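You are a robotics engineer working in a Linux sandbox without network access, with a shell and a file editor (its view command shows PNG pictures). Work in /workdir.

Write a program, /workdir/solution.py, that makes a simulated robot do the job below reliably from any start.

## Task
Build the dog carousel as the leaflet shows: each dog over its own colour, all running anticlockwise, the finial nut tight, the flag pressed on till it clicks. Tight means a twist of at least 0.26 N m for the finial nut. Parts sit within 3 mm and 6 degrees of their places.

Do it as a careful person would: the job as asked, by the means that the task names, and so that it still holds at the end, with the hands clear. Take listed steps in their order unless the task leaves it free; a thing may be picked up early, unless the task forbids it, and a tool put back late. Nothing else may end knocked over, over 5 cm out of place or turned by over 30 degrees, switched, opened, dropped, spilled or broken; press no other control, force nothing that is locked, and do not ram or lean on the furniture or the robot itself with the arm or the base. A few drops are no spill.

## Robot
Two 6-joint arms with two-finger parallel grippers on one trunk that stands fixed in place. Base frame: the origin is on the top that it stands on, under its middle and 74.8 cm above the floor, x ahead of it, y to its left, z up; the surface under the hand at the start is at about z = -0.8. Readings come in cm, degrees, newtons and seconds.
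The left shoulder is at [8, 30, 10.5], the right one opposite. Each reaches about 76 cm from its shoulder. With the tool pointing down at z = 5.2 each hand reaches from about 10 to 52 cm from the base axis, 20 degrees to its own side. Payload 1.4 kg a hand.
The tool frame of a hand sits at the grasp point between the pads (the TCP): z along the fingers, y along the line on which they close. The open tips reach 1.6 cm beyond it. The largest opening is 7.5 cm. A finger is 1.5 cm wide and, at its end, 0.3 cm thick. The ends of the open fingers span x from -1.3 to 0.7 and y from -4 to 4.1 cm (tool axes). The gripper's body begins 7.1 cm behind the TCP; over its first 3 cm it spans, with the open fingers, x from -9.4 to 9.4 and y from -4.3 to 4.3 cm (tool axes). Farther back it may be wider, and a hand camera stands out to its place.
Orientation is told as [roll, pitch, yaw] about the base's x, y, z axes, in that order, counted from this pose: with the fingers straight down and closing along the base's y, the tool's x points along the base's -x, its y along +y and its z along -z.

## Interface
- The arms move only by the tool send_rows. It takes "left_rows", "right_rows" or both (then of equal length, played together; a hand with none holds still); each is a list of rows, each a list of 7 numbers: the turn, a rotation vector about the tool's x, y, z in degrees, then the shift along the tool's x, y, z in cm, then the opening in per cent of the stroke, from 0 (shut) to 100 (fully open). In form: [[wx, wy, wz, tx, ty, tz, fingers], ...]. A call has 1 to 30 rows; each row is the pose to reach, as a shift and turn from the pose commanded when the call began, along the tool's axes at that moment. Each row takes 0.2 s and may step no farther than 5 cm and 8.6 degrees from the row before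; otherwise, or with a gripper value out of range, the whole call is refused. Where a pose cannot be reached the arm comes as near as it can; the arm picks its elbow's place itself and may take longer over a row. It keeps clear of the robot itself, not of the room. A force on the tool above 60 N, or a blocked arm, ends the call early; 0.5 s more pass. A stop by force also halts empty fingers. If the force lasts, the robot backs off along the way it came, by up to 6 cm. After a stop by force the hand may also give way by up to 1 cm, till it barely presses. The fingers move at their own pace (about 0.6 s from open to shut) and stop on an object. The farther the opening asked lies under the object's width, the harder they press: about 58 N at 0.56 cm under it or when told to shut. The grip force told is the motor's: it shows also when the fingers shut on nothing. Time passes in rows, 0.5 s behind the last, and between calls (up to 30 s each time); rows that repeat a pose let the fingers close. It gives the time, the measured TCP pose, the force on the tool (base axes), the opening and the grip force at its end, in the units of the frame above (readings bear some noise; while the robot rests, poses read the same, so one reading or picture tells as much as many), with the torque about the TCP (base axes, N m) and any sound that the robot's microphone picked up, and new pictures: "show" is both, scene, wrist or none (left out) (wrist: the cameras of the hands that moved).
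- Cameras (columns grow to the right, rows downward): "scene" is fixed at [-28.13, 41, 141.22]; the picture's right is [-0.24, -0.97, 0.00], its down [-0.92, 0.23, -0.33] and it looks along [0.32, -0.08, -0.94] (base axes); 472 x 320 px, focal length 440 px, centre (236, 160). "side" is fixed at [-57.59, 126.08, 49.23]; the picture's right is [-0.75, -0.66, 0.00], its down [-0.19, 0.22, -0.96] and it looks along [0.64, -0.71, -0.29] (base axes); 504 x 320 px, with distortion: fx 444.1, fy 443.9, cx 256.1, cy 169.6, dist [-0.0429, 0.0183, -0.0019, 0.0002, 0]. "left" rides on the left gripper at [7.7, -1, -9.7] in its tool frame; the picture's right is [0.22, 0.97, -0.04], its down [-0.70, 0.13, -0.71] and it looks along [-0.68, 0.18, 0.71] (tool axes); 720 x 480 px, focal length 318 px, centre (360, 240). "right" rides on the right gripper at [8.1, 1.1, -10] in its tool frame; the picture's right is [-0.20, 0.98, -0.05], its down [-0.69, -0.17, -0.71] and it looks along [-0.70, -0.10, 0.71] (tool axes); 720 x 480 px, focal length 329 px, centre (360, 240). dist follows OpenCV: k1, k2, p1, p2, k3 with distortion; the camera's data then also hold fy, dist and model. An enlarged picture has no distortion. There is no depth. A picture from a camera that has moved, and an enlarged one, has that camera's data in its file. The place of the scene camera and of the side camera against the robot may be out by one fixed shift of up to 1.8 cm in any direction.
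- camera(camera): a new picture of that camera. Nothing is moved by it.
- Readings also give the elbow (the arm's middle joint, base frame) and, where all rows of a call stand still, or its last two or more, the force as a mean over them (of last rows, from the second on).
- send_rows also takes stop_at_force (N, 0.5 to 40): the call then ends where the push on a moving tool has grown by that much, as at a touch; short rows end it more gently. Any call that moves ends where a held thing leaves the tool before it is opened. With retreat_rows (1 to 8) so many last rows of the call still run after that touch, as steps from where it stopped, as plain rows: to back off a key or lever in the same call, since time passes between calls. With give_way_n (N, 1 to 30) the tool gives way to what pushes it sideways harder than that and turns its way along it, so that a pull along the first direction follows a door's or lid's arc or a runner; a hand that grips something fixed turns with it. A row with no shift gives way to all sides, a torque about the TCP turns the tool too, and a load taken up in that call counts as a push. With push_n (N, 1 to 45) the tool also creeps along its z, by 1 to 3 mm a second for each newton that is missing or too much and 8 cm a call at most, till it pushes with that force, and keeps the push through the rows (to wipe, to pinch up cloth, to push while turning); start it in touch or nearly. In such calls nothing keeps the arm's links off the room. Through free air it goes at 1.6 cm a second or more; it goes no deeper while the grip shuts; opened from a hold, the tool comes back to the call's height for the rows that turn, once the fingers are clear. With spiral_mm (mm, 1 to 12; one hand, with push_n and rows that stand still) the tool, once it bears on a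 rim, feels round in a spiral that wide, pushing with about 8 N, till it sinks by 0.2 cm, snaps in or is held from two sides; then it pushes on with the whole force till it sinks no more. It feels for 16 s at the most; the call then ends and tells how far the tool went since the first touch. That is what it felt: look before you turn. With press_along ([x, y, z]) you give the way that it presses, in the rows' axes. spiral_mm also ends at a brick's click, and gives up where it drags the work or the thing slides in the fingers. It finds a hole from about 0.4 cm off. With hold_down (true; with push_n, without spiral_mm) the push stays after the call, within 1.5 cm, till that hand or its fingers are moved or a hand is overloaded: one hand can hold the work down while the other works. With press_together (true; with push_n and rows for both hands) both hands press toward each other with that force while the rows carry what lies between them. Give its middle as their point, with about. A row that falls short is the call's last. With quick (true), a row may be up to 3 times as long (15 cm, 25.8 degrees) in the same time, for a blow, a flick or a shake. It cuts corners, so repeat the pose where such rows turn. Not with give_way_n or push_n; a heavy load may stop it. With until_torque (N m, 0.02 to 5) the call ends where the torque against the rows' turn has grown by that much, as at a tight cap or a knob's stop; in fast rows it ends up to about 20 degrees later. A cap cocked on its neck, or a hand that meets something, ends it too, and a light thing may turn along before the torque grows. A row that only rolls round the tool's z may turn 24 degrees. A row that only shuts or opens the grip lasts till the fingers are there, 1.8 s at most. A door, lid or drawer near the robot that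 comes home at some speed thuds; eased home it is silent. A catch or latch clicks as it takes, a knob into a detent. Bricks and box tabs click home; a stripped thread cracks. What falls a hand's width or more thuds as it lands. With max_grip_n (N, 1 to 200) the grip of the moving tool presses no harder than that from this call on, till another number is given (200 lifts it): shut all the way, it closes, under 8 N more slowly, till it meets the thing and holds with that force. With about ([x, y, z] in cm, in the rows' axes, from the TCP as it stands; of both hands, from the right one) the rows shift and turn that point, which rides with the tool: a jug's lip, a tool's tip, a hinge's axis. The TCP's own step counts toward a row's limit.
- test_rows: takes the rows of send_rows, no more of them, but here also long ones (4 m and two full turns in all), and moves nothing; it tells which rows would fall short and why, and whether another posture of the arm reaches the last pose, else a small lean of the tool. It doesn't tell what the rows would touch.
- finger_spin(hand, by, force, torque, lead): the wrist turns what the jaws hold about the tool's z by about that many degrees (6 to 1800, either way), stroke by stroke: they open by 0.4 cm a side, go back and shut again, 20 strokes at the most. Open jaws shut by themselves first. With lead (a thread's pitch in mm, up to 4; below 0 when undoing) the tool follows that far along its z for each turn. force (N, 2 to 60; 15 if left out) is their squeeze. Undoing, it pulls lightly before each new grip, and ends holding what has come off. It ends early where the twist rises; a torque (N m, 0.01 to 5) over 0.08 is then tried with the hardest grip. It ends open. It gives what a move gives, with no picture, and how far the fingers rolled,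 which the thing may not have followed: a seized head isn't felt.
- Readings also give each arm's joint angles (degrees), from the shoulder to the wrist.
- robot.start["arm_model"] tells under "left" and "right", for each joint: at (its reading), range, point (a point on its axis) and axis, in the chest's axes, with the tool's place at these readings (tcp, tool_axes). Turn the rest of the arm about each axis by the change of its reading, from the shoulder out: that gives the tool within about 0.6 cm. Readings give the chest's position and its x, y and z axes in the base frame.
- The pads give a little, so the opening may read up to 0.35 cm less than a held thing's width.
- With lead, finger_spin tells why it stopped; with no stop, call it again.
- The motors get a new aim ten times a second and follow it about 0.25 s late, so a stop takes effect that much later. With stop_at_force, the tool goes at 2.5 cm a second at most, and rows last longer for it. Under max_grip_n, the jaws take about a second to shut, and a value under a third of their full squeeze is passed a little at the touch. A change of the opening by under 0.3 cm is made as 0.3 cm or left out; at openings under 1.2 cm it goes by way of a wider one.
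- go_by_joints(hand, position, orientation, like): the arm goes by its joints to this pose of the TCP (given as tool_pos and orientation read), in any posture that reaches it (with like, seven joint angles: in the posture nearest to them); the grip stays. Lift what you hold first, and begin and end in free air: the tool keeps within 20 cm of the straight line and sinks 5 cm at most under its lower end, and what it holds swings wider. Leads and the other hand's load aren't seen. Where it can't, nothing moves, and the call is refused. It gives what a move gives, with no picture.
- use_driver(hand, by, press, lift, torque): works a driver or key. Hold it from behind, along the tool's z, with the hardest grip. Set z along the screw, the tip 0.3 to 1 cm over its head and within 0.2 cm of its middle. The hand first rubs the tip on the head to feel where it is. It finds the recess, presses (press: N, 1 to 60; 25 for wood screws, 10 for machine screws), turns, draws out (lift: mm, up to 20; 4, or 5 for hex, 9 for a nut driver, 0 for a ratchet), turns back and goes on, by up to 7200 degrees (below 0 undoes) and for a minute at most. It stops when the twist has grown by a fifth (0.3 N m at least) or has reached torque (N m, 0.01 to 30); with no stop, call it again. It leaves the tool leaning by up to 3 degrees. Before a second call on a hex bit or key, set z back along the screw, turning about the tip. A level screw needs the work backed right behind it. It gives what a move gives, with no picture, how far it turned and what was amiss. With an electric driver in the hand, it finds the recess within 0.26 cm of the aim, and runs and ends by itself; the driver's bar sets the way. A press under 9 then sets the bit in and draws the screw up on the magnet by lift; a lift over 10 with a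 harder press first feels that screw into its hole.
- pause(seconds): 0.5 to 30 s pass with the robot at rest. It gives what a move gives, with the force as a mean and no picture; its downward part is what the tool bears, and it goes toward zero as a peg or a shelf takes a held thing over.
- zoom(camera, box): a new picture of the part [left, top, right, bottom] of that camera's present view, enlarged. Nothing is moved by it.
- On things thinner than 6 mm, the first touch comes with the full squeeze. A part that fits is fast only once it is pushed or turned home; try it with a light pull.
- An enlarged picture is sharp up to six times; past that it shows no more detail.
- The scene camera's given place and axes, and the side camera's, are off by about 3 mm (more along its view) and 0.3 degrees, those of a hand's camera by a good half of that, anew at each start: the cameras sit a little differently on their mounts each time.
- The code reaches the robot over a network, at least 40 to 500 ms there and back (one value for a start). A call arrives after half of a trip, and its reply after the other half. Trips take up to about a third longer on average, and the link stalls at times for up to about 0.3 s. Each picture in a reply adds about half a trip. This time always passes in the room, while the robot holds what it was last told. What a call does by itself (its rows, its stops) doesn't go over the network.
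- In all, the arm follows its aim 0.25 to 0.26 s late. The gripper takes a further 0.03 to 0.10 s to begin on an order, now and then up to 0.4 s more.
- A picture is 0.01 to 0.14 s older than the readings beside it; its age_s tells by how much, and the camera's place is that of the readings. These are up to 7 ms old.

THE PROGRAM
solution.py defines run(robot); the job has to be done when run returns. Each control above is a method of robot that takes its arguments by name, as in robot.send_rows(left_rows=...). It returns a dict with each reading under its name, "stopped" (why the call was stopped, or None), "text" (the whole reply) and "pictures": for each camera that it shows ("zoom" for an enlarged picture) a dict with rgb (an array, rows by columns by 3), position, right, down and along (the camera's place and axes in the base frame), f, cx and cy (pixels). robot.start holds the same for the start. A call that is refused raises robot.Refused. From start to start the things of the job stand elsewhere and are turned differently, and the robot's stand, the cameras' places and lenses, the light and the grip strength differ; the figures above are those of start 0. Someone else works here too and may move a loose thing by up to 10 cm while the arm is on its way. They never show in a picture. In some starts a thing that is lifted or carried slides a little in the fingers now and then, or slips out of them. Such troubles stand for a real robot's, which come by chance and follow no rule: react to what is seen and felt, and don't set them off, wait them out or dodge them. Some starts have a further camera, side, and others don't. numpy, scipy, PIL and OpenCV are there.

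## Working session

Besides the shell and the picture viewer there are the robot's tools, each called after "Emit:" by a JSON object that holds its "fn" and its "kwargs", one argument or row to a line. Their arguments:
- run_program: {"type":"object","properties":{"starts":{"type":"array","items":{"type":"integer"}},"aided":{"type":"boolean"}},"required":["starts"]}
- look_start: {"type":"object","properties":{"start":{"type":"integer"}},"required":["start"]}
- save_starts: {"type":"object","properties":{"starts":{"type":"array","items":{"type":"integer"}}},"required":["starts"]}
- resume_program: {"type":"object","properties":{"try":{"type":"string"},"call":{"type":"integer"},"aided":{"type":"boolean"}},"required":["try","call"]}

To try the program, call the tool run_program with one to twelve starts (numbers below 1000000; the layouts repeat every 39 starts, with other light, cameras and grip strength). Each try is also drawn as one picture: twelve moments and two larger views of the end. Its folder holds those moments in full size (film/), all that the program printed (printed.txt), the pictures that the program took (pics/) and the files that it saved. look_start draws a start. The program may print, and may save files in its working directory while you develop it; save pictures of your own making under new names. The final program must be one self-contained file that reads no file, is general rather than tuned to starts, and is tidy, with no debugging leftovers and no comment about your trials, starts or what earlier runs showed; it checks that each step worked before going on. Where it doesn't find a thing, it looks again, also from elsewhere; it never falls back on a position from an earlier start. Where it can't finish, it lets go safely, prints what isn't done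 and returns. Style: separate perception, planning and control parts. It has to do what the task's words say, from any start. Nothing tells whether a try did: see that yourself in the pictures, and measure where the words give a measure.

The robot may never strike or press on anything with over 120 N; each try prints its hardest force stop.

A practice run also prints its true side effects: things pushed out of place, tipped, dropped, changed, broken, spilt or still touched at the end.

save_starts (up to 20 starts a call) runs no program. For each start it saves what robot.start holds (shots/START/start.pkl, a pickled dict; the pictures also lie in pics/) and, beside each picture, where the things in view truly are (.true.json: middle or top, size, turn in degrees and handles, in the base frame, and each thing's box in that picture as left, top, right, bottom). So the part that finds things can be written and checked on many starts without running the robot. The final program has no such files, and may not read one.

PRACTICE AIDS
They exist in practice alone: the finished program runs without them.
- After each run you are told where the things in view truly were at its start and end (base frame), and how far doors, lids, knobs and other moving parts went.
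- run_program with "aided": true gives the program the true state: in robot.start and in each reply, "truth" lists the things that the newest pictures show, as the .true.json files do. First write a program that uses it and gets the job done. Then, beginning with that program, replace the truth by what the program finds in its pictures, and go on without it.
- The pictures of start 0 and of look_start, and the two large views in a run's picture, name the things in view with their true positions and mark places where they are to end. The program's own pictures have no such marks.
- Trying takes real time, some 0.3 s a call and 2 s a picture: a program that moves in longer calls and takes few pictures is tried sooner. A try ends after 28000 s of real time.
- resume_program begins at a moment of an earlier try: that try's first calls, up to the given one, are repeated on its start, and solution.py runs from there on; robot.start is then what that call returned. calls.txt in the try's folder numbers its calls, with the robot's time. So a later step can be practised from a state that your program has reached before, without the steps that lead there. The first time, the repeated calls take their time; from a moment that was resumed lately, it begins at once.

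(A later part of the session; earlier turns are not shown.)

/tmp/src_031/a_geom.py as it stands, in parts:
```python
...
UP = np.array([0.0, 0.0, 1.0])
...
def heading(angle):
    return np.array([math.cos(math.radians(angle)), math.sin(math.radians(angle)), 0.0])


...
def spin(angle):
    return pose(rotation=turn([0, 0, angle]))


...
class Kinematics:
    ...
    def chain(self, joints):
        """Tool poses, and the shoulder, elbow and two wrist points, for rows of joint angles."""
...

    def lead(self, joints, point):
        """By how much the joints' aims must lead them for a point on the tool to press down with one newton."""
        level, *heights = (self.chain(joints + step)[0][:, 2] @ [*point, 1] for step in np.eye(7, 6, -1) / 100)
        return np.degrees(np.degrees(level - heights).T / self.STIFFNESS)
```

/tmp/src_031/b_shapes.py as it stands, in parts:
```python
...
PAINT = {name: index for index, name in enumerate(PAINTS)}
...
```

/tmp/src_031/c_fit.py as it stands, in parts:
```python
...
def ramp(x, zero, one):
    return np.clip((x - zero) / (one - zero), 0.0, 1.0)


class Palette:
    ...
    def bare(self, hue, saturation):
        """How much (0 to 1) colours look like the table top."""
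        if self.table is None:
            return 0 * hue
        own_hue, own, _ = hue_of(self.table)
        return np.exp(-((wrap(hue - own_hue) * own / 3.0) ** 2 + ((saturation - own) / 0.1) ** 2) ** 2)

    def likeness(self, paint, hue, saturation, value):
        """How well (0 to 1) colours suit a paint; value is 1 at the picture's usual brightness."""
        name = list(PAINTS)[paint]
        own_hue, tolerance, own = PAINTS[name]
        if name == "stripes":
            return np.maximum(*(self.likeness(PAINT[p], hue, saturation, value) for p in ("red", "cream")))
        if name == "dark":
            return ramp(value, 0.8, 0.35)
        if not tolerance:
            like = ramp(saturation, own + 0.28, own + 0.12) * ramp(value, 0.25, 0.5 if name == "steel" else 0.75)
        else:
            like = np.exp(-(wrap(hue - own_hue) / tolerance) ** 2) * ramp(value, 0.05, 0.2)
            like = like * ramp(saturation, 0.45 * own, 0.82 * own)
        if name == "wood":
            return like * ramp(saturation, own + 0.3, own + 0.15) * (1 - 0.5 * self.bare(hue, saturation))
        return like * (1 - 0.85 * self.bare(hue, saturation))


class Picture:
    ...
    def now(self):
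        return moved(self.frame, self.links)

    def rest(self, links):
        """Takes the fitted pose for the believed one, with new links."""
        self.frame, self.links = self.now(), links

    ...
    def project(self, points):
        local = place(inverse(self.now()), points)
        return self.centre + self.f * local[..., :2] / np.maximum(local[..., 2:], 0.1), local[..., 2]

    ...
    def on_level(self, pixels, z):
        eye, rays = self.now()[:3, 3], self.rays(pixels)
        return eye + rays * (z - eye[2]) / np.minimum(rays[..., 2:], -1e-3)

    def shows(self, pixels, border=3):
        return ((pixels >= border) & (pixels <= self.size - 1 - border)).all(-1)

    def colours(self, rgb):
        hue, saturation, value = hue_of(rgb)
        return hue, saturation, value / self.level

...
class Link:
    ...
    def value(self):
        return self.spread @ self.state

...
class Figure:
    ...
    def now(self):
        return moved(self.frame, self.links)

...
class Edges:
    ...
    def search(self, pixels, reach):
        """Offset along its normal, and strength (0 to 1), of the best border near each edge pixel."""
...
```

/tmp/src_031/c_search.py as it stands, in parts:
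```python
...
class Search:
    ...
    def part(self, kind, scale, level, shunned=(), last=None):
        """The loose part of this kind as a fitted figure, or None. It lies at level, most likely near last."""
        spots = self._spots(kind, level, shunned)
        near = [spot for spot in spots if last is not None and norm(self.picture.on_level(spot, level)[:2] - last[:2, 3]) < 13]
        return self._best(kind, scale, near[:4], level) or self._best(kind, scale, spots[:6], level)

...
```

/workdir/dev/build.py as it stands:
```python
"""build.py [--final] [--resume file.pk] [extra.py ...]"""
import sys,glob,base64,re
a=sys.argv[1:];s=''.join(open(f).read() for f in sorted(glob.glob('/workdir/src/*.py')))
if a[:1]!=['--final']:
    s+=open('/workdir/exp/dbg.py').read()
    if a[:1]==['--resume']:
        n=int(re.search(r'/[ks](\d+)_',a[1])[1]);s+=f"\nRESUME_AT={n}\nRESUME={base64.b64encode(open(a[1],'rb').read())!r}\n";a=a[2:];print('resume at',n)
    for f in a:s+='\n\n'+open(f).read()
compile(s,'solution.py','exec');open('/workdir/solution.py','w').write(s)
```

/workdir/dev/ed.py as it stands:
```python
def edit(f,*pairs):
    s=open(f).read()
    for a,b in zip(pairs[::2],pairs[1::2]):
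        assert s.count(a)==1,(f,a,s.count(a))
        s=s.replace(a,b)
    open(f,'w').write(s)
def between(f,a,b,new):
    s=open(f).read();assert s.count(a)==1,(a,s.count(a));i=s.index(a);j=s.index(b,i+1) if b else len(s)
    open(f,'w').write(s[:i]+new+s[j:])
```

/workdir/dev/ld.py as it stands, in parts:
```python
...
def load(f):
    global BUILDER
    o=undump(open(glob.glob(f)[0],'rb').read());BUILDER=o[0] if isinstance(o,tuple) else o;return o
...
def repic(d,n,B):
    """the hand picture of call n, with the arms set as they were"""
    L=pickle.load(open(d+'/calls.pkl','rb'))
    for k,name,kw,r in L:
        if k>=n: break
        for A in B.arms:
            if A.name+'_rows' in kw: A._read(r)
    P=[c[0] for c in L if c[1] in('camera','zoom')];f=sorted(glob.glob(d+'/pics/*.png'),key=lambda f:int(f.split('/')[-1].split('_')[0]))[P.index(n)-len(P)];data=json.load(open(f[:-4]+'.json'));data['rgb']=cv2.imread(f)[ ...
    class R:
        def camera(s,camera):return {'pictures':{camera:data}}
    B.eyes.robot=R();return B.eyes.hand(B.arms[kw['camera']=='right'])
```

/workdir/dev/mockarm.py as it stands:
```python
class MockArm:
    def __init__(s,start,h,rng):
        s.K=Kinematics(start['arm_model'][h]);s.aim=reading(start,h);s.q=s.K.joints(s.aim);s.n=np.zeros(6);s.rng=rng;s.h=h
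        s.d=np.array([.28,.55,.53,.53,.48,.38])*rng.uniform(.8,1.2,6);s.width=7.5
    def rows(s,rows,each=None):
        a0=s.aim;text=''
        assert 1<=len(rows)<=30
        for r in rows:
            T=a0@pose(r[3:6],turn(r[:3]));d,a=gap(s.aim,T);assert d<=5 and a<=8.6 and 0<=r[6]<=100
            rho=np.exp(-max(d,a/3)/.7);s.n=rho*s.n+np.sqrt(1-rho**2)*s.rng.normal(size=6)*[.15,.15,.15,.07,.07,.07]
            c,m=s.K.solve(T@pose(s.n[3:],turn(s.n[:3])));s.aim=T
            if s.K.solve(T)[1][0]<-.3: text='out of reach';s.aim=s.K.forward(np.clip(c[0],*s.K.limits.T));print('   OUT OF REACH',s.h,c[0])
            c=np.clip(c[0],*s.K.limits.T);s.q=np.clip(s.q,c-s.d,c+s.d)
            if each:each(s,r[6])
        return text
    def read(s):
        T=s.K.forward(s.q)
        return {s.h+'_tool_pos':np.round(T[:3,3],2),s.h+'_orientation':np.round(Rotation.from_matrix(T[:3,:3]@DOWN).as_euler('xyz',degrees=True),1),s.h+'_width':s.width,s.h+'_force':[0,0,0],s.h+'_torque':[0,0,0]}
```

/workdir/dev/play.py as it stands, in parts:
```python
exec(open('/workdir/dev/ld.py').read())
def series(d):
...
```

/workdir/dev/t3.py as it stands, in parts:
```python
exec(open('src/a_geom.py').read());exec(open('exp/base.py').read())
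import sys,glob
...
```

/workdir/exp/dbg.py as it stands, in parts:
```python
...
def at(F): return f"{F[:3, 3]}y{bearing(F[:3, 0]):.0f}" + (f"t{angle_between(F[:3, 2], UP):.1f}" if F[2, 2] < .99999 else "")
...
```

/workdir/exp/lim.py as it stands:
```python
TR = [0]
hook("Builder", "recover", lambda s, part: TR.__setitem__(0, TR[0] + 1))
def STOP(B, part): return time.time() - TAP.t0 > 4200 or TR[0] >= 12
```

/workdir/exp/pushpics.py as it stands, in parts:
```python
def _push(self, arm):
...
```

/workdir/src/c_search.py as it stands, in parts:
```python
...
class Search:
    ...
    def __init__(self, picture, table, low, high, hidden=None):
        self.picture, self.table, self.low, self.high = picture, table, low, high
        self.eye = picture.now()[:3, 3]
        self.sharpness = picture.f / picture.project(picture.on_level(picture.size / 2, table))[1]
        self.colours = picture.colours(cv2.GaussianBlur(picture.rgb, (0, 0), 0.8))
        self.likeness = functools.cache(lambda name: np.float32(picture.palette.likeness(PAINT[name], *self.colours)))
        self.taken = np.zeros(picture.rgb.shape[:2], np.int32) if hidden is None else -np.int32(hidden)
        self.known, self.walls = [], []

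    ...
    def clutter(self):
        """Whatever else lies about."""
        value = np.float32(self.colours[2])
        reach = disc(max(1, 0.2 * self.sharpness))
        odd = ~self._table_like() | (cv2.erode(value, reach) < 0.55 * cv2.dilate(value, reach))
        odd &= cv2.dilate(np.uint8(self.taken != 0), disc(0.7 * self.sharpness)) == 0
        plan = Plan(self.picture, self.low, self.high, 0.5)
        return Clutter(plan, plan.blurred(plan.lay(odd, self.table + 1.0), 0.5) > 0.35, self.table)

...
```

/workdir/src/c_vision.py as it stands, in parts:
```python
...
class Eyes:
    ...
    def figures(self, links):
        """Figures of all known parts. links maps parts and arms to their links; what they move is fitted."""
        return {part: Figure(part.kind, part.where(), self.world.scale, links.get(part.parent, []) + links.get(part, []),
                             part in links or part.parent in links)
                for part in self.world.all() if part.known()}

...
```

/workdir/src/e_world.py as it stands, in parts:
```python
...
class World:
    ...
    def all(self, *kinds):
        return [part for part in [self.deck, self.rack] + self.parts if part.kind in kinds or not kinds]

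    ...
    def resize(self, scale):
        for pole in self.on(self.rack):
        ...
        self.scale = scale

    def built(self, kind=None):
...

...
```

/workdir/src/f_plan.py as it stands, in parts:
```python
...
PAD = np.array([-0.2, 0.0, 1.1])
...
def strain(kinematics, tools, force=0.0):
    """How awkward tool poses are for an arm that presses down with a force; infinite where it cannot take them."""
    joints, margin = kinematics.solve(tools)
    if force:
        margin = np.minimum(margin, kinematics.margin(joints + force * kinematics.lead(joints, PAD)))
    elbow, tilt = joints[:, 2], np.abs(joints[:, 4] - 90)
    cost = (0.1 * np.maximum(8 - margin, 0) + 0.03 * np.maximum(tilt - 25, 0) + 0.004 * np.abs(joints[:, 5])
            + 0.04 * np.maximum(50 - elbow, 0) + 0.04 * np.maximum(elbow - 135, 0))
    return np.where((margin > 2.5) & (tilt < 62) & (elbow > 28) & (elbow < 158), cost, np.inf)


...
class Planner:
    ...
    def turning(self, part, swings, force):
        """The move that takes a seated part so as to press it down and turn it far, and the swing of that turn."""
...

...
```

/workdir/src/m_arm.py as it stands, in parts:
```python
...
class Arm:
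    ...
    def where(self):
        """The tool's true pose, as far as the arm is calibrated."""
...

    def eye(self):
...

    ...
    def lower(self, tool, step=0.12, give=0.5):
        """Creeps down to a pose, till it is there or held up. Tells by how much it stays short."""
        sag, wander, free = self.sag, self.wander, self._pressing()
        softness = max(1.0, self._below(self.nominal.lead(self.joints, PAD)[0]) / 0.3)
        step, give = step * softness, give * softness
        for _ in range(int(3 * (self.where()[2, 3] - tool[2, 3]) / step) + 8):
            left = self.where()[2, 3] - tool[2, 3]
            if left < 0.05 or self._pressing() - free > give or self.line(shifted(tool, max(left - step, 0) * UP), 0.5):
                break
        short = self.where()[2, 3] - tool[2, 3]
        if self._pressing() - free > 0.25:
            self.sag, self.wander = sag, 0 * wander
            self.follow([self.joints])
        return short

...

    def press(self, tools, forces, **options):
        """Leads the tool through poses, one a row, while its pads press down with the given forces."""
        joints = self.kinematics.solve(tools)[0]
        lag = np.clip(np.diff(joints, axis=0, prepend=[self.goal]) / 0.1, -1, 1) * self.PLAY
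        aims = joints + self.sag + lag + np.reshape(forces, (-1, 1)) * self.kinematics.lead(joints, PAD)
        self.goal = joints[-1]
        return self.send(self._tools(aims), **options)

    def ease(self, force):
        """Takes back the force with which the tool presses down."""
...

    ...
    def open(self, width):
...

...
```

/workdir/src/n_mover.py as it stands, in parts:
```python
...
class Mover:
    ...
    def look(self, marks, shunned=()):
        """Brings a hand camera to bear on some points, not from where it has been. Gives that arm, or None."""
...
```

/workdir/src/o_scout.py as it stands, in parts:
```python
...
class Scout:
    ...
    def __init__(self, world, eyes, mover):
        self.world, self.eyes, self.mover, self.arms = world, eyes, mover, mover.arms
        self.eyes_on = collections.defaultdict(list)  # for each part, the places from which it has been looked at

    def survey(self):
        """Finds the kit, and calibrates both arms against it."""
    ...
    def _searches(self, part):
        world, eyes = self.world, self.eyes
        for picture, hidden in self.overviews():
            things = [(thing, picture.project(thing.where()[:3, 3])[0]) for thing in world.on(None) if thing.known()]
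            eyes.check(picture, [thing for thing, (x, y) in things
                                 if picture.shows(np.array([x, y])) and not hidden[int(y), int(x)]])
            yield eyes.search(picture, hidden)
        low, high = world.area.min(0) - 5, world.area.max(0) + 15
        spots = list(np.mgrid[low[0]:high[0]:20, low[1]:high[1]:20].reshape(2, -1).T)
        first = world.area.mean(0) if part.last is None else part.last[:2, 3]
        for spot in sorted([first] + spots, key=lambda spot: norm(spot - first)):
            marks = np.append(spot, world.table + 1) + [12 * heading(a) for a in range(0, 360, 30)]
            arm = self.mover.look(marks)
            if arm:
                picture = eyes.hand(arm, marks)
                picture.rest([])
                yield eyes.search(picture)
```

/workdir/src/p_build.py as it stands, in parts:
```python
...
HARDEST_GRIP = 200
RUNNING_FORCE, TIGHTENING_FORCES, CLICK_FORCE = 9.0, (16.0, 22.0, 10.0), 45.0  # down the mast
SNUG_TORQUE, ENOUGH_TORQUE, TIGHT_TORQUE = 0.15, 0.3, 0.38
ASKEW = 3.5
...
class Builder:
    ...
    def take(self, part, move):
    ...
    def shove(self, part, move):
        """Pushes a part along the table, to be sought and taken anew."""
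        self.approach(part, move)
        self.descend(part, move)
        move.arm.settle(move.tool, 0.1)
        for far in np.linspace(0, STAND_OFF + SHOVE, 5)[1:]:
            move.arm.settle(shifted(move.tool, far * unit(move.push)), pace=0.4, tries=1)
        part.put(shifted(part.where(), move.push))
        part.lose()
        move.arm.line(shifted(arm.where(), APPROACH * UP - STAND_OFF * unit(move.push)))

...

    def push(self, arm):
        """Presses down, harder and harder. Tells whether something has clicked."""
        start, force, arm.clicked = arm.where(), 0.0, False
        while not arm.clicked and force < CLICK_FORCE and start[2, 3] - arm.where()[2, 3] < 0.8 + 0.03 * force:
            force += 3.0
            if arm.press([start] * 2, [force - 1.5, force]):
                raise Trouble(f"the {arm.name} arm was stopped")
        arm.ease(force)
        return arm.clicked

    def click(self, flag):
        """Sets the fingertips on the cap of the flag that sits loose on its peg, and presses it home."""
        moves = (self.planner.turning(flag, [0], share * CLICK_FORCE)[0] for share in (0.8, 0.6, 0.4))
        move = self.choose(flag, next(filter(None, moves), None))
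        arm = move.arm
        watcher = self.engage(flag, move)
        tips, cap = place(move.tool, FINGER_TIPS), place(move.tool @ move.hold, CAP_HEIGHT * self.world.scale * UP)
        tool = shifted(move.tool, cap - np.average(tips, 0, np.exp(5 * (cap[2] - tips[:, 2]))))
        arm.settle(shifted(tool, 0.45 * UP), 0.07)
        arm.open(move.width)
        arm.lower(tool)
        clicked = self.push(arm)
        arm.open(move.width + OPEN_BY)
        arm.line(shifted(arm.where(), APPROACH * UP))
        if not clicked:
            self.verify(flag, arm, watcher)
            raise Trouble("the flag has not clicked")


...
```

```bash
cd /workdir && export OMP_NUM_THREADS=1 && sed -i 's/move.arm.line(shifted(arm.where(), APPROACH \* UP - STAND/move.arm.line(shifted(move.arm.where(), APPROACH * UP - STAND/' src/p_build.py && for s in 3 4 6 8 10 11 14; do echo "--- $s"; awk '/ADVANCE flag deck/{f=1} f' runs/031_start$s/log.txt | grep -E 'plan|snap|blocked|TROUBLE|inspect' -A1 | grep -E 'plan|>|press|TROUBLE|inspect' | sed -E 's/^\[([0-9]+) [0-9]+s c[0-9]+\]/\1/; s/  +/ /g; s/\[ /[/g; s/ \]/]/g; s/([ \[-])0\./\1./g' | cut -c1-130 | head -12; done; python3 - <<'E'
import cv2,glob,numpy as np
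I=[cv2.imread(f)[:240] for f in sorted(glob.glob('/workdir/runs/031_start*/o*_push.jpg'))]
w=max(i.shape[1] for i in I);print([f.split('/')[-2:] for f in sorted(glob.glob('/workdir/runs/031_start*/o*_push.jpg'))])
m=np.vstack([cv2.copyMakeBorder(i,0,0,0,w-i.shape[1],0) for i in I]);cv2.imwrite('/workdir/v/a.png',cv2.resize(m,None,fx=.8,fy=.8,interpolation=cv2.INTER_AREA))
E
```

```text
--- 3
1466 plan flag [40.66 52.46 19.93]y100 left w0.6 lean40 q[-24. 10. 77. 60. 112. 23.] drop0.0 c1.4 
1471 inspect flag .75 n147 g1 p2 d[.57 -.15 2.82 .01 -.01 .02] seat[-54.27 .17]
1477 inspect flag .72 n137 g1 p2 d[.32 -.12 1.3 . -.01 .02] seat[-52.97 .19]
1517 > send_rows heard: snap | stops so far: 1 | stopped in row 2 (left hand): the arm was blocked (hand on something outside); th
1517 press 39 F[-1.9 -1.5 5.9] T[.1 -.17 .12] err[.29 .59 .19 .02] stopped in row 2 (left hand): the arm was blocked (hand on some
1518 > send_rows stops so far: 1
1522 !! TROUBLE the left arm was stopped: held up
1523 > send_rows stops so far: 1
--- 4
1432 plan flag [40.46 -4. 19.75]y16t0.6 right w0.6 lean34 q[37. 15. 68. 62. 94. 6.] drop0.0 c0.9 
1441 inspect flag .73 n179 g1 p2 d[.3 -.02 -4.36 .01 .01 -.01] seat[2.38 .13]
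1446 inspect flag .69 n185 g1 p2 d[-.14 .07 -3.62 . .01 .01] seat[-1.25 .13]
1481 > send_rows heard: snap
1481 press 24 F[-1.9 -.8 18.7] T[.12 -.31 -.03] err[.1 -.24 -.2 -1.24] 
1491 > send_rows stops so far: 1 | stopped in row 2 (right hand): the arm was blocked (hand on something outside); the commanded p
1491 press 42 F[-.3 -.5 2.9] T[.2 -.15 .01] err[-.24 .75 .48 -.02] stopped in row 2 (right hand): the arm was blocked (hand on som
1492 > send_rows stops so far: 1
1498 !! TROUBLE the right arm was stopped: held up
1499 > send_rows stops so far: 1
--- 6
1537 plan flag [33.74 7.81 20.34]y109t0.3 right w0.6 lean40 q[55. 16. 68. 51. 83. -7.] drop0.0 c1.0 
1543 inspect flag .80 n182 g1 p2 d[-.43 -.41 -.54 .01 . .07] seat[147.93 .18]
1547 inspect flag .79 n182 g1 p2 d[.09 -.18 -.7 -.01 .01 -.] seat[147.22 .18]
1575 > send_rows heard: snap
1575 press 15 F[-.4 .7 14.4] T[-.06 . -.01] err[.09 -.28 -.12 -.6] 
1588 > send_rows stops so far: 1 | stopped in row 2 (right hand): the arm was blocked (hand on something outside); the commanded p
1588 press 36 F[1. .9 5.8] T[-.07 -.06 .] err[.54 .33 1. .2] stopped in row 2 (right hand): the arm was blocked (hand on something
1589 > send_rows stops so far: 1
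1594 !! TROUBLE the right arm was stopped: held up
1595 > send_rows stops so far: 1
--- 8
1516 plan flag [40.41 21.64 19.73]y63 left w0.6 lean40 q[22. -. 89. 60. 114. 33.] drop0.0 c1.2 
1520 inspect flag .74 n156 g1 p2 d[-.13 -.06 .19 .01 -.02 -.02] seat[151.45 .13]
1524 inspect flag .76 n157 g1 p2 d[-.19 -.07 .18 .01 -.01 .01] seat[151.63 .14]
1567 > send_rows heard: snap | stops so far: 1 | stopped in row 2 (left hand): the arm was blocked (hand on something outside); th
1567 press 42 F[-1.4 .6 4.] T[-.07 -.1 .06] err[.74 .42 .06 .01] stopped in row 2 (left hand): the arm was blocked (hand on someth
1568 > send_rows stops so far: 1
1572 !! TROUBLE the left arm was stopped: held up
1573 > send_rows stops so far: 1
--- 10
1549 plan flag [32.42 5.5 19.08]y136t0.5 left w0.6 lean28 q[42. 2. 83. 66. 90. .] drop0.0 c0.4 
1556 inspect flag .66 n161 g1 p2 d[-.82 .56 -.15 .03 . .] seat[63.97 .12]
1562 inspect flag .68 n163 g1 p2 d[.11 .07 -2.81 -.01 .01 .01] seat[61.16 .12]
1606 > send_rows heard: snap
1606 press 36 F[2.4 -3.2 33.9] T[-.12 -.06 -.01] err[-. -.33 .29 -1.17] 
--- 11
1502 plan flag [31.26 7.2 19.08]y34t0.3 right w0.6 lean40 q[58. 11. 77. 53. 97. 5.] drop0.0 c1.0 
1509 inspect flag .77 n169 g1 p2 d[.5 -.25 4.7 .01 -.01 -.02] seat[-159.45 .11]
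1515 inspect flag .78 n180 g1 p2 d[-.5 .32 -7.22 . -.01 .02] seat[-166.67 .13]
1532 > send_rows heard: snap
1532 press 6 F[2.7 6.2 8.5] T[-.04 .11 .04] err[.07 -.1 -.09 -.21] 
1550 > send_rows stops so far: 1 | stopped in row 2 (right hand): the arm was blocked (hand on something outside); the commanded p
1550 press 36 F[1.6 -.7 2.3] T[.15 .19 .07] err[-.48 .65 .68 .34] stopped in row 2 (right hand): the arm was blocked (hand on some
1551 > send_rows stops so far: 1
1556 !! TROUBLE the right arm was stopped: held up
1557 > send_rows stops so far: 1
--- 14
1581 plan flag [33.81 3.22 19.78]y136t0.3 left w0.6 lean34 q[43. 3. 83. 59. 89. -.] drop0.0 c0.6 
1588 inspect flag .72 n198 g1 p2 d[-.15 -.04 2.5 .01 -.01 .04] seat[-53.72 .13]
1593 inspect flag .74 n185 g1 p2 d[-.17 .3 -2. . .01 -.] seat[-55.72 .13]
1627 > send_rows heard: snap
1627 press 30 F[. .3 25.1] T[-.25 -.05 -.03] err[-.21 -.42 .21 -1.31] 
1633 > send_rows stops so far: 1 | stopped in row 2 (left hand): the arm was blocked (hand on something outside); the commanded po
1633 press 42 F[.8 .1 2.3] T[-.09 -.08 .] err[-.08 .55 -.69 .06] stopped in row 2 (left hand): the arm was blocked (hand on someth
1634 > send_rows stops so far: 1
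1638 !! TROUBLE the left arm was stopped: held up
1639 > send_rows stops so far: 1
[['031_start10', 'o1610_push.jpg'], ['031_start11', 'o1550_push.jpg'], ['031_start14', 'o1633_push.jpg'], ['031_start3', 'o1517_push.jpg'], ['031_start4', 'o1491_push.jpg'], ['031_start6', 'o1588_push.jpg'], ['031_start8', 'o1567_push.jpg']]
```

View /workdir/v/a.png

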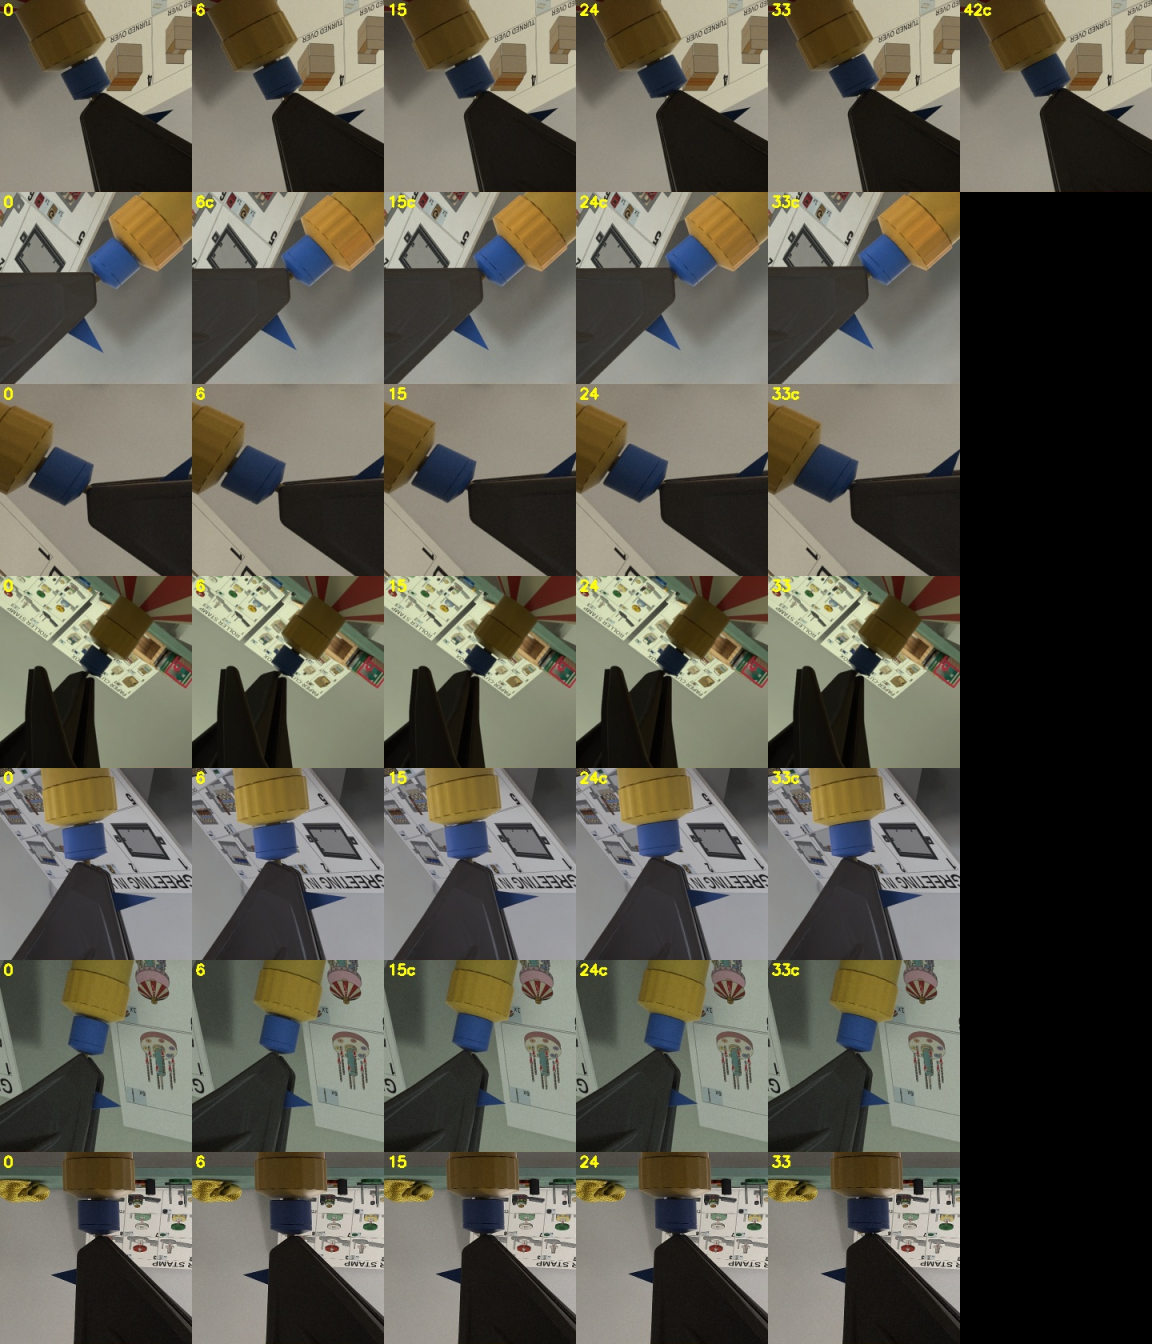

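```bash
cd /workdir && export OMP_NUM_THREADS=1 && python3 - <<'E'
exec(open('dev/ed.py').read())
between('src/a_geom.py','    def lead(self',None,'''    def lead(self, joints, point, force):
        """By how much the joints' aims must lead them for a point on the tool to press with a force."""
        here, *there = (self.chain(joints + step)[0][:, :3] @ [*point, 1] for step in np.eye(7, 6, -1) / 100)
        return np.degrees(np.degrees(((there - here) * force).sum(-1)).T / self.STIFFNESS)
''')
edit('src/f_plan.py','joints + force * kinematics.lead(joints, PAD)','joints + kinematics.lead(joints, PAD, -force * UP)')
edit('src/m_arm.py','self.nominal.lead(self.joints, PAD)','self.nominal.lead(self.joints, PAD, -UP)',
'''    def press(self, tools, forces, **options):
        """Leads the tool through poses, one a row, while its pads press down with the given forces."""''',
'''    def press(self, tools, forces, ways=-UP, **options):
        """Leads the tool through poses, one a row, while its pads press with the given forces."""''',
'np.reshape(forces, (-1, 1)) * self.kinematics.lead(joints, PAD)','self.kinematics.lead(joints, PAD, np.reshape(forces, (-1, 1)) * ways)')
between('src/p_build.py','    def push(self, arm):','    def click(','''    def push(self, arm):
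        """Presses down ever harder till something clicks, swaying the force so that a cocked cap rights itself."""
        start, arm.clicked = arm.where(), False
        ways = np.array([min(k, 20 - k, 3) / 3 * SWAY * heading(30 * k) - UP for k in range(1, 21)])
        for before, force in zip((0, *CLICK_FORCES), CLICK_FORCES):
            stopped = arm.press([start] * 4, np.linspace(before, force, 5)[1:])
            slipped = start[2, 3] - arm.where()[2, 3] > 1.1 + 0.03 * force
            if stopped or not (arm.clicked or slipped) and arm.press([start] * len(ways), force, ways):
                return
            if arm.clicked or slipped:
                break
        arm.ease(force)

''')
edit('src/p_build.py','''RUNNING_FORCE, TIGHTENING_FORCES, CLICK_FORCE = 9.0, (16.0, 22.0, 10.0), 45.0  # down the mast
''','''RUNNING_FORCE, TIGHTENING_FORCES, CLICK_FORCES = 9, (16, 22, 10), (8, 14, 20, 27, 34)  # newtons down the mast
SWAY = 0.17
''','''moves = (self.planner.turning(flag, [0], share * CLICK_FORCE)[0] for share in (0.8, 0.6, 0.4))''','''moves = (self.planner.turning(flag, [0], force)[0] for force in CLICK_FORCES[:0:-1])''',
'''        clicked = self.push(arm)
''','''        self.push(arm)
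''','''        if not clicked:''','''        if not arm.clicked:''')
edit('src/c_fit.py','''    def likeness(self, paint, hue, saturation, value):
        """How well (0 to 1) colours suit a paint; value is 1 at the picture's usual brightness."""''','''    def likeness(self, paint, hue, saturation, value, dull=1.0):
        """How well (0 to 1) colours suit a paint.

        value is 1 at the picture's usual brightness; dull is 0 where they are too bright for the table.
        """''','''        return like * (1 - 0.85 * self.bare(hue, saturation))''','''        return like * (1 - 0.85 * dull * self.bare(hue, saturation))''')
edit('src/c_search.py','''        self.likeness = functools.cache(lambda name: np.float32(picture.palette.likeness(PAINT[name], *self.colours)))
''','''        value = np.float32(self.colours[2])
        coarse = cv2.resize(value, None, fx=1 / self.sharpness, fy=1 / self.sharpness, interpolation=cv2.INTER_AREA)
        dull = ramp(value / cv2.resize(ndimage.median_filter(coarse, 13) + 0.01, value.shape[::-1]), 1.35, 1.15)
        self.likeness = functools.cache(lambda name: np.float32(picture.palette.likeness(PAINT[name], *self.colours, dull)))
''','''        self.sharpness = picture.f / picture.project(picture.on_level(picture.size / 2, table))[1]
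''','''        self.sharpness = picture.f / min(picture.project(picture.on_level(picture.size / 2, table))[1], 4 * self.eye[2])
''')
edit('src/o_scout.py','''        low, high = world.area.min(0) - 5, world.area.max(0) + 15
''','''        low, high = world.area.min(0) - self.random.uniform(0, 14, 2), world.area.max(0) + 15
''','''            arm = self.mover.look(marks)
            if arm:
''','''            arm = self.mover.look(marks, self.eyes_on[part][-1:])
            if arm:
                self.eyes_on[part].append(arm.eye())
''','''it has been looked at
''','''it has been looked at
        self.random = np.random.default_rng(0)
''')
E
cat > /tmp/t6.py <<'E'
exec(open('/workdir/dev/ld.py').read())
d='runs/031_start0';B=load(sorted(glob.glob(d+'/k*_foot.pk'))[0]);W=B.world
print([p.kind for p in W.all() if p.frame is None])
L=pickle.load(open(d+'/calls.pkl','rb'))
for n in [c[0] for c in L if c[1]=='camera' and c[2]['camera']!='scene' and 100<c[0]<150]:
    p=repic(d,n,B);p.rest([]);S=B.eyes.search(p);S.take(B.eyes.figures({}).values())
    f=S.part('foot',W.scale,W.table);u,z=p.project(np.array([19.2,21.4,1]));print(n,p.shows(u),u.round(),f and (at(f.now()),round(f.merit,2)))
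E
python3 /tmp/t6.py
```

```text
['foot', 'green', 'red', 'purple']
```

```bash
cd /workdir && export OMP_NUM_THREADS=1 && sed -i "s/if c\[1\]=='camera' and/if c[1] in('camera','zoom') and/" /tmp/t6.py && python3 /tmp/t6.py
```

```text
['foot', 'green', 'red', 'purple']
103 False [1129. -272.] None
105 False [1434. -818.] None
108 False [1041. -405.] None
111 False [1127. -325.] None
114 False [-191.  -96.] None
118 False [1189.   43.] None
121 False [-419845. -409986.] None
124 False [ 376883. -270976.] None
127 False [ 941. -646.] None
130 True [324. 256.] ('[18.69 21.4   0.4 ]y0', 1.41)
132 True [675. 206.] None
135 False [792. 247.] None
138 False [884. 369.] None
141 False [  5429. -26714.] None
144 False [ -6733. -14634.] None
148 False [1231.  272.] None
```

```bash
cd /workdir && export OMP_NUM_THREADS=1 && cat > exp/askew.py <<'E'
_seat, _askew = World.seat, Builder.askew
OFF = {"green": 12, "red": -9, "orange": 7}
World.seat = lambda s, part: _seat(s, part) @ spin(OFF.get(part.kind, 0) * (part.parent is not s.deck))
Builder.askew = lambda s, part, limit: _askew(s, part, limit) and (part.kind == "green" or bool(s.world.built("ceiling")))
E
head -30 dev/mock.py | cut -c1-220; tail -12 dev/mock.py | cut -c1-220; nproc
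```

```text
exec(open('/workdir/dev/lib.py').read().replace("exec(open('/workdir/exp/base.py').read().replace('def run(','def xrun('))","import pickle,time;DOWN=POINTING_DOWN"));exec(open('/workdir/dev/mockarm.py').read())
import colorsys,shutil
COL=np.array([np.array(colorsys.hsv_to_rgb(h%360/360,s,{'dark':.1,'gilt':.85,'wine':.45,'white':.95,'steel':.7,'cream':.85}.get(n,.7)))*255 for n,(h,t,s) in PAINTS.items()]+[[125,112,66]]);COL[PAINT['stripes']]=COL[0]
class Mock:
    class Refused(Exception):pass
    def __init__(s,n,seed=0):
        s.rng=rng=np.random.default_rng(seed);st=pickle.load(open(f'/workdir/shots/{n}/start.pkl','rb'));s.st=st
        L=pickle.load(open(f'/workdir/dev/sv{n}.pkl','rb'));s.k=L[0][2];s.z=L[0][1][2,3];s.F=[Figure(k,F,s.k) for k,F,_ in L];s.deck=s.F[0]
        s.A={h:MockArm(st,h,rng) for h in('left','right')};s.hits={}
        for h,a in s.A.items():
            a.T=Kinematics(st['arm_model'][h]);a.T.offsets=rng.normal(size=6)*[.7,.7,.7,3,2,3];a.lens=inverse(reading(st,h))@Picture.told(st['pictures'][h])
            a.true_lens=a.lens@pose(rng.normal(size=3)*.1,turn(rng.normal(size=3)*.1));a.body=Body(a.T,a.lens[:3,3]);a.body.hand=hand_spheres(a.lens[:3,3]);a.held=None
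        s.scene=shifted(Picture.told(st['pictures']['scene']),[.7,-.8,-1]);s.start={**st,**s.reply(),'pictures':{c:s.render(c) for c in('scene','left','right')}}
    def reply(s,text='',stopped=None):return {**s.A['left'].read(),**s.A['right'].read(),'stopped':stopped,'text':text}
    def render(s,c,box=None):
        d=dict(s.st['pictures'][c]);H,W=d['rgb'].shape[:2]
        if box is not None:k=W/(box[2]-box[0]);assert box[0]>=-1e-6 and box[1]>=-1e-6 and box[2]<=W+1e-6 and box[3]<=H+1e-6;d.update(f=d['f']*k,cx=(d['cx']-box[0])*k,cy=(d['cy']-box[1])*k)
        F=s.scene if c=='scene' else s.A[c].T.forward(s.A[c].q)@s.A[c].true_lens;p=Picture(d,Palette(),F);eye=F[:3,3]
        rays=p.rays(np.stack(np.meshgrid(np.arange(W),np.arange(H)),-1));dep=np.full((H,W),np.inf);im=np.zeros((H,W,3),np.float32)+COL[-1]
        g=eye+rays*(s.z-eye[2])/np.minimum(rays[...,2:],-1e-3);D=s.__dict__.setdefault('d0',s.deck.frame[:3,3]);im[(g[...,0]>D[0]+20)&(np.abs(g[...,1]-D[1])<19)]=225
        for f in s.F:
            u,z=p.project(place(f.frame,outline_points(f.kind)*s.k))
            if z.max()<1:continue
            lo,hi=np.clip([u.min(0)-3,u.max(0)+4],0,[W,H]).astype(int);w=np.s_[lo[1]:hi[1],lo[0]:hi[0]]
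            if (hi<=lo).any():continue
            t,pa,_=cast([f],eye,rays[w].reshape(-1,3));t=t.reshape(dep[w].shape);m=t<dep[w];dep[w][m]=t[m];im[w][m]=COL[pa.reshape(m.shape)[m]]
        for a in s.A.values():
            (C,),R=a.body.spheres(a.q,a.width);u,z=p.project(C);dd=np.full((H,W),1e9,np.float32)
            for i in np.argsort(-z):
                if z[i]>R[i]+2.5:cv2.circle(dd,tuple(int(v) for v in u[i]),int(R[i]*p.f/z[i]),float(z[i]),-1)
        D=s.deck.frame;seats=[D@spin(60*k)@pose([RING*s.k,0,0])@spin(90) for k in range(6)] if f.kind in DOGS+('pole',) else [D]
        S=min(seats,key=lambda S:norm((S-f.frame)[:2,3]));e=norm((S-f.frame)[:2,3]);h=f.frame[2,3]-s.z-LEVELS[f.kind][0]*s.k if f.kind in LEVELS else 0
        say('  ## release',f.kind,f'off {e:.2f} high {h:.2f} tilt {angle_between(f.frame[:3,2],UP):.1f} yaw {wrap(bearing(f.frame[:3,0])-bearing(S[:3,0])):.1f}')
        if e<.35 and f.kind in LEVELS:f.frame=pose([*S[:2,3],s.z+LEVELS[f.kind][0]*s.k],levelled(f.frame,0)[:3,:3])
        else:f.frame=levelled(f.frame,s.z)
    def send_rows(s,left_rows=None,right_rows=None,**k):
        return s.reply(''.join(s.A[h].rows(r,s.step) for h,r in(('left',left_rows),('right',right_rows)) if r))
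if __name__=='__main__':
    n=int(sys.argv[1]);OUT=f'/workdir/m/{n}/';shutil.rmtree(OUT,True);os.makedirs(OUT)
    exec(compile(open('/workdir/exp/dbg.py').read(),'/workdir/exp/dbg.py','exec'))
    for f in sys.argv[2:]:exec(compile(open(f).read(),f,'exec'))
    run(Mock(n))
1
```

```bash
cd /workdir && export OMP_NUM_THREADS=1 && python3 dev/build.py --final && (python3 -m pyflakes solution.py 2>&1 | head); echo 'def STOP(B, part): return part.kind=="ceiling"' > /tmp/stop.py; ls dev/sv*.pkl | wc -l; timeout 570 python3 dev/mock.py 10 exp/askew.py /tmp/stop.py; dev/lg m/10 'TROUBLE|audit|PUSH|##.*hit|layout|Error' 200 | head -20; tail -3 m/10/log.txt | cut -c1-200
```

```text
python3.13: No module named pyflakes
13Traceback (most recent call last):
  File "/workdir/dev/mock.py", line 65, in <module>
    run(Mock(n))
        ~~~~^^^
  File "/workdir/dev/mock.py", line 8, in __init__
    L=pickle.load(open(f'/workdir/dev/sv{n}.pkl','rb'));s.k=L[0][2];s.z=L[0][1][2,3];s.F=[Figure(k,F,s.k) for k,F,_ in L];s.deck=s.F[0]
                  ~~~~^^^^^^^^^^^^^^^^^^^^^^^^^^^^^^^^
FileNotFoundError: [Errno 2] No such file or directory: '/workdir/dev/sv10.pkl'
grep: m/10/log.txt: No such file or directory
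tail: cannot open 'm/10/log.txt' for reading: No such file or directory
```

```bash
cd /workdir && export OMP_NUM_THREADS=1 && ls dev/sv*.pkl | tr '\n' ' '; n=$(ls dev/sv*.pkl | sed -n 3p | grep -oE '[0-9]+'); timeout 575 python3 dev/mock.py $n exp/askew.py /tmp/stop.py; dev/lg m/$n 'TROUBLE|audit|PUSH|##.*hit|layout|Error' 200 | head -20; tail -3 m/$n/log.txt | cut -c1-200
```

```text
dev/sv0.pkl dev/sv1.pkl dev/sv11.pkl dev/sv119.pkl dev/sv25.pkl dev/sv3.pkl dev/sv31.pkl dev/sv4.pkl dev/sv44.pkl dev/sv55.pkl dev/sv6.pkl dev/sv70.pkl dev/sv9.pkl calls 940 wall 256 cpu 256
29 layout True scale .945 missing [] deck [30.53 7.94 .4]y-162
834 audit red -9.0 orange 6.8 yellow .2 green 11.9 blue -.1 purple -.4
834 plan green [35.62 9.59 3.96]y120 left w0.0 lean35 q[15. 37. 85. 72. 58. 71.] drop0.0 c1.2 PUSH [-.25 -.14 -.]
871 plan green [35.63 9.58 3.95]y119t0.3 left w0.0 lean35 q[15. 37. 85. 72. 58. 71.] drop0.0 c1.2 PUSH [-.25 -.14 .]
905 plan green [35.62 9.58 3.95]y120 left w0.0 lean35 q[15. 37. 85. 72. 58. 71.] drop0.0 c1.2 PUSH [-.25 -.14 .]
[938 256s c255]   inspect green 0.91 n113 g1 p2 d[ 0.18 -0.19  0.11  0.    0.    0.  ] seat[11.97 -0.  ]
[940 256s c256] == ADVANCE ceiling 
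[940 256s c256] END
```

```bash
cd /workdir && sed -i 's/> 4200/> 4800/' exp/lim.py && python3 dev/build.py exp/lim.py exp/askew.py && wc -l solution.py
```

```text
3122 solution.py
```

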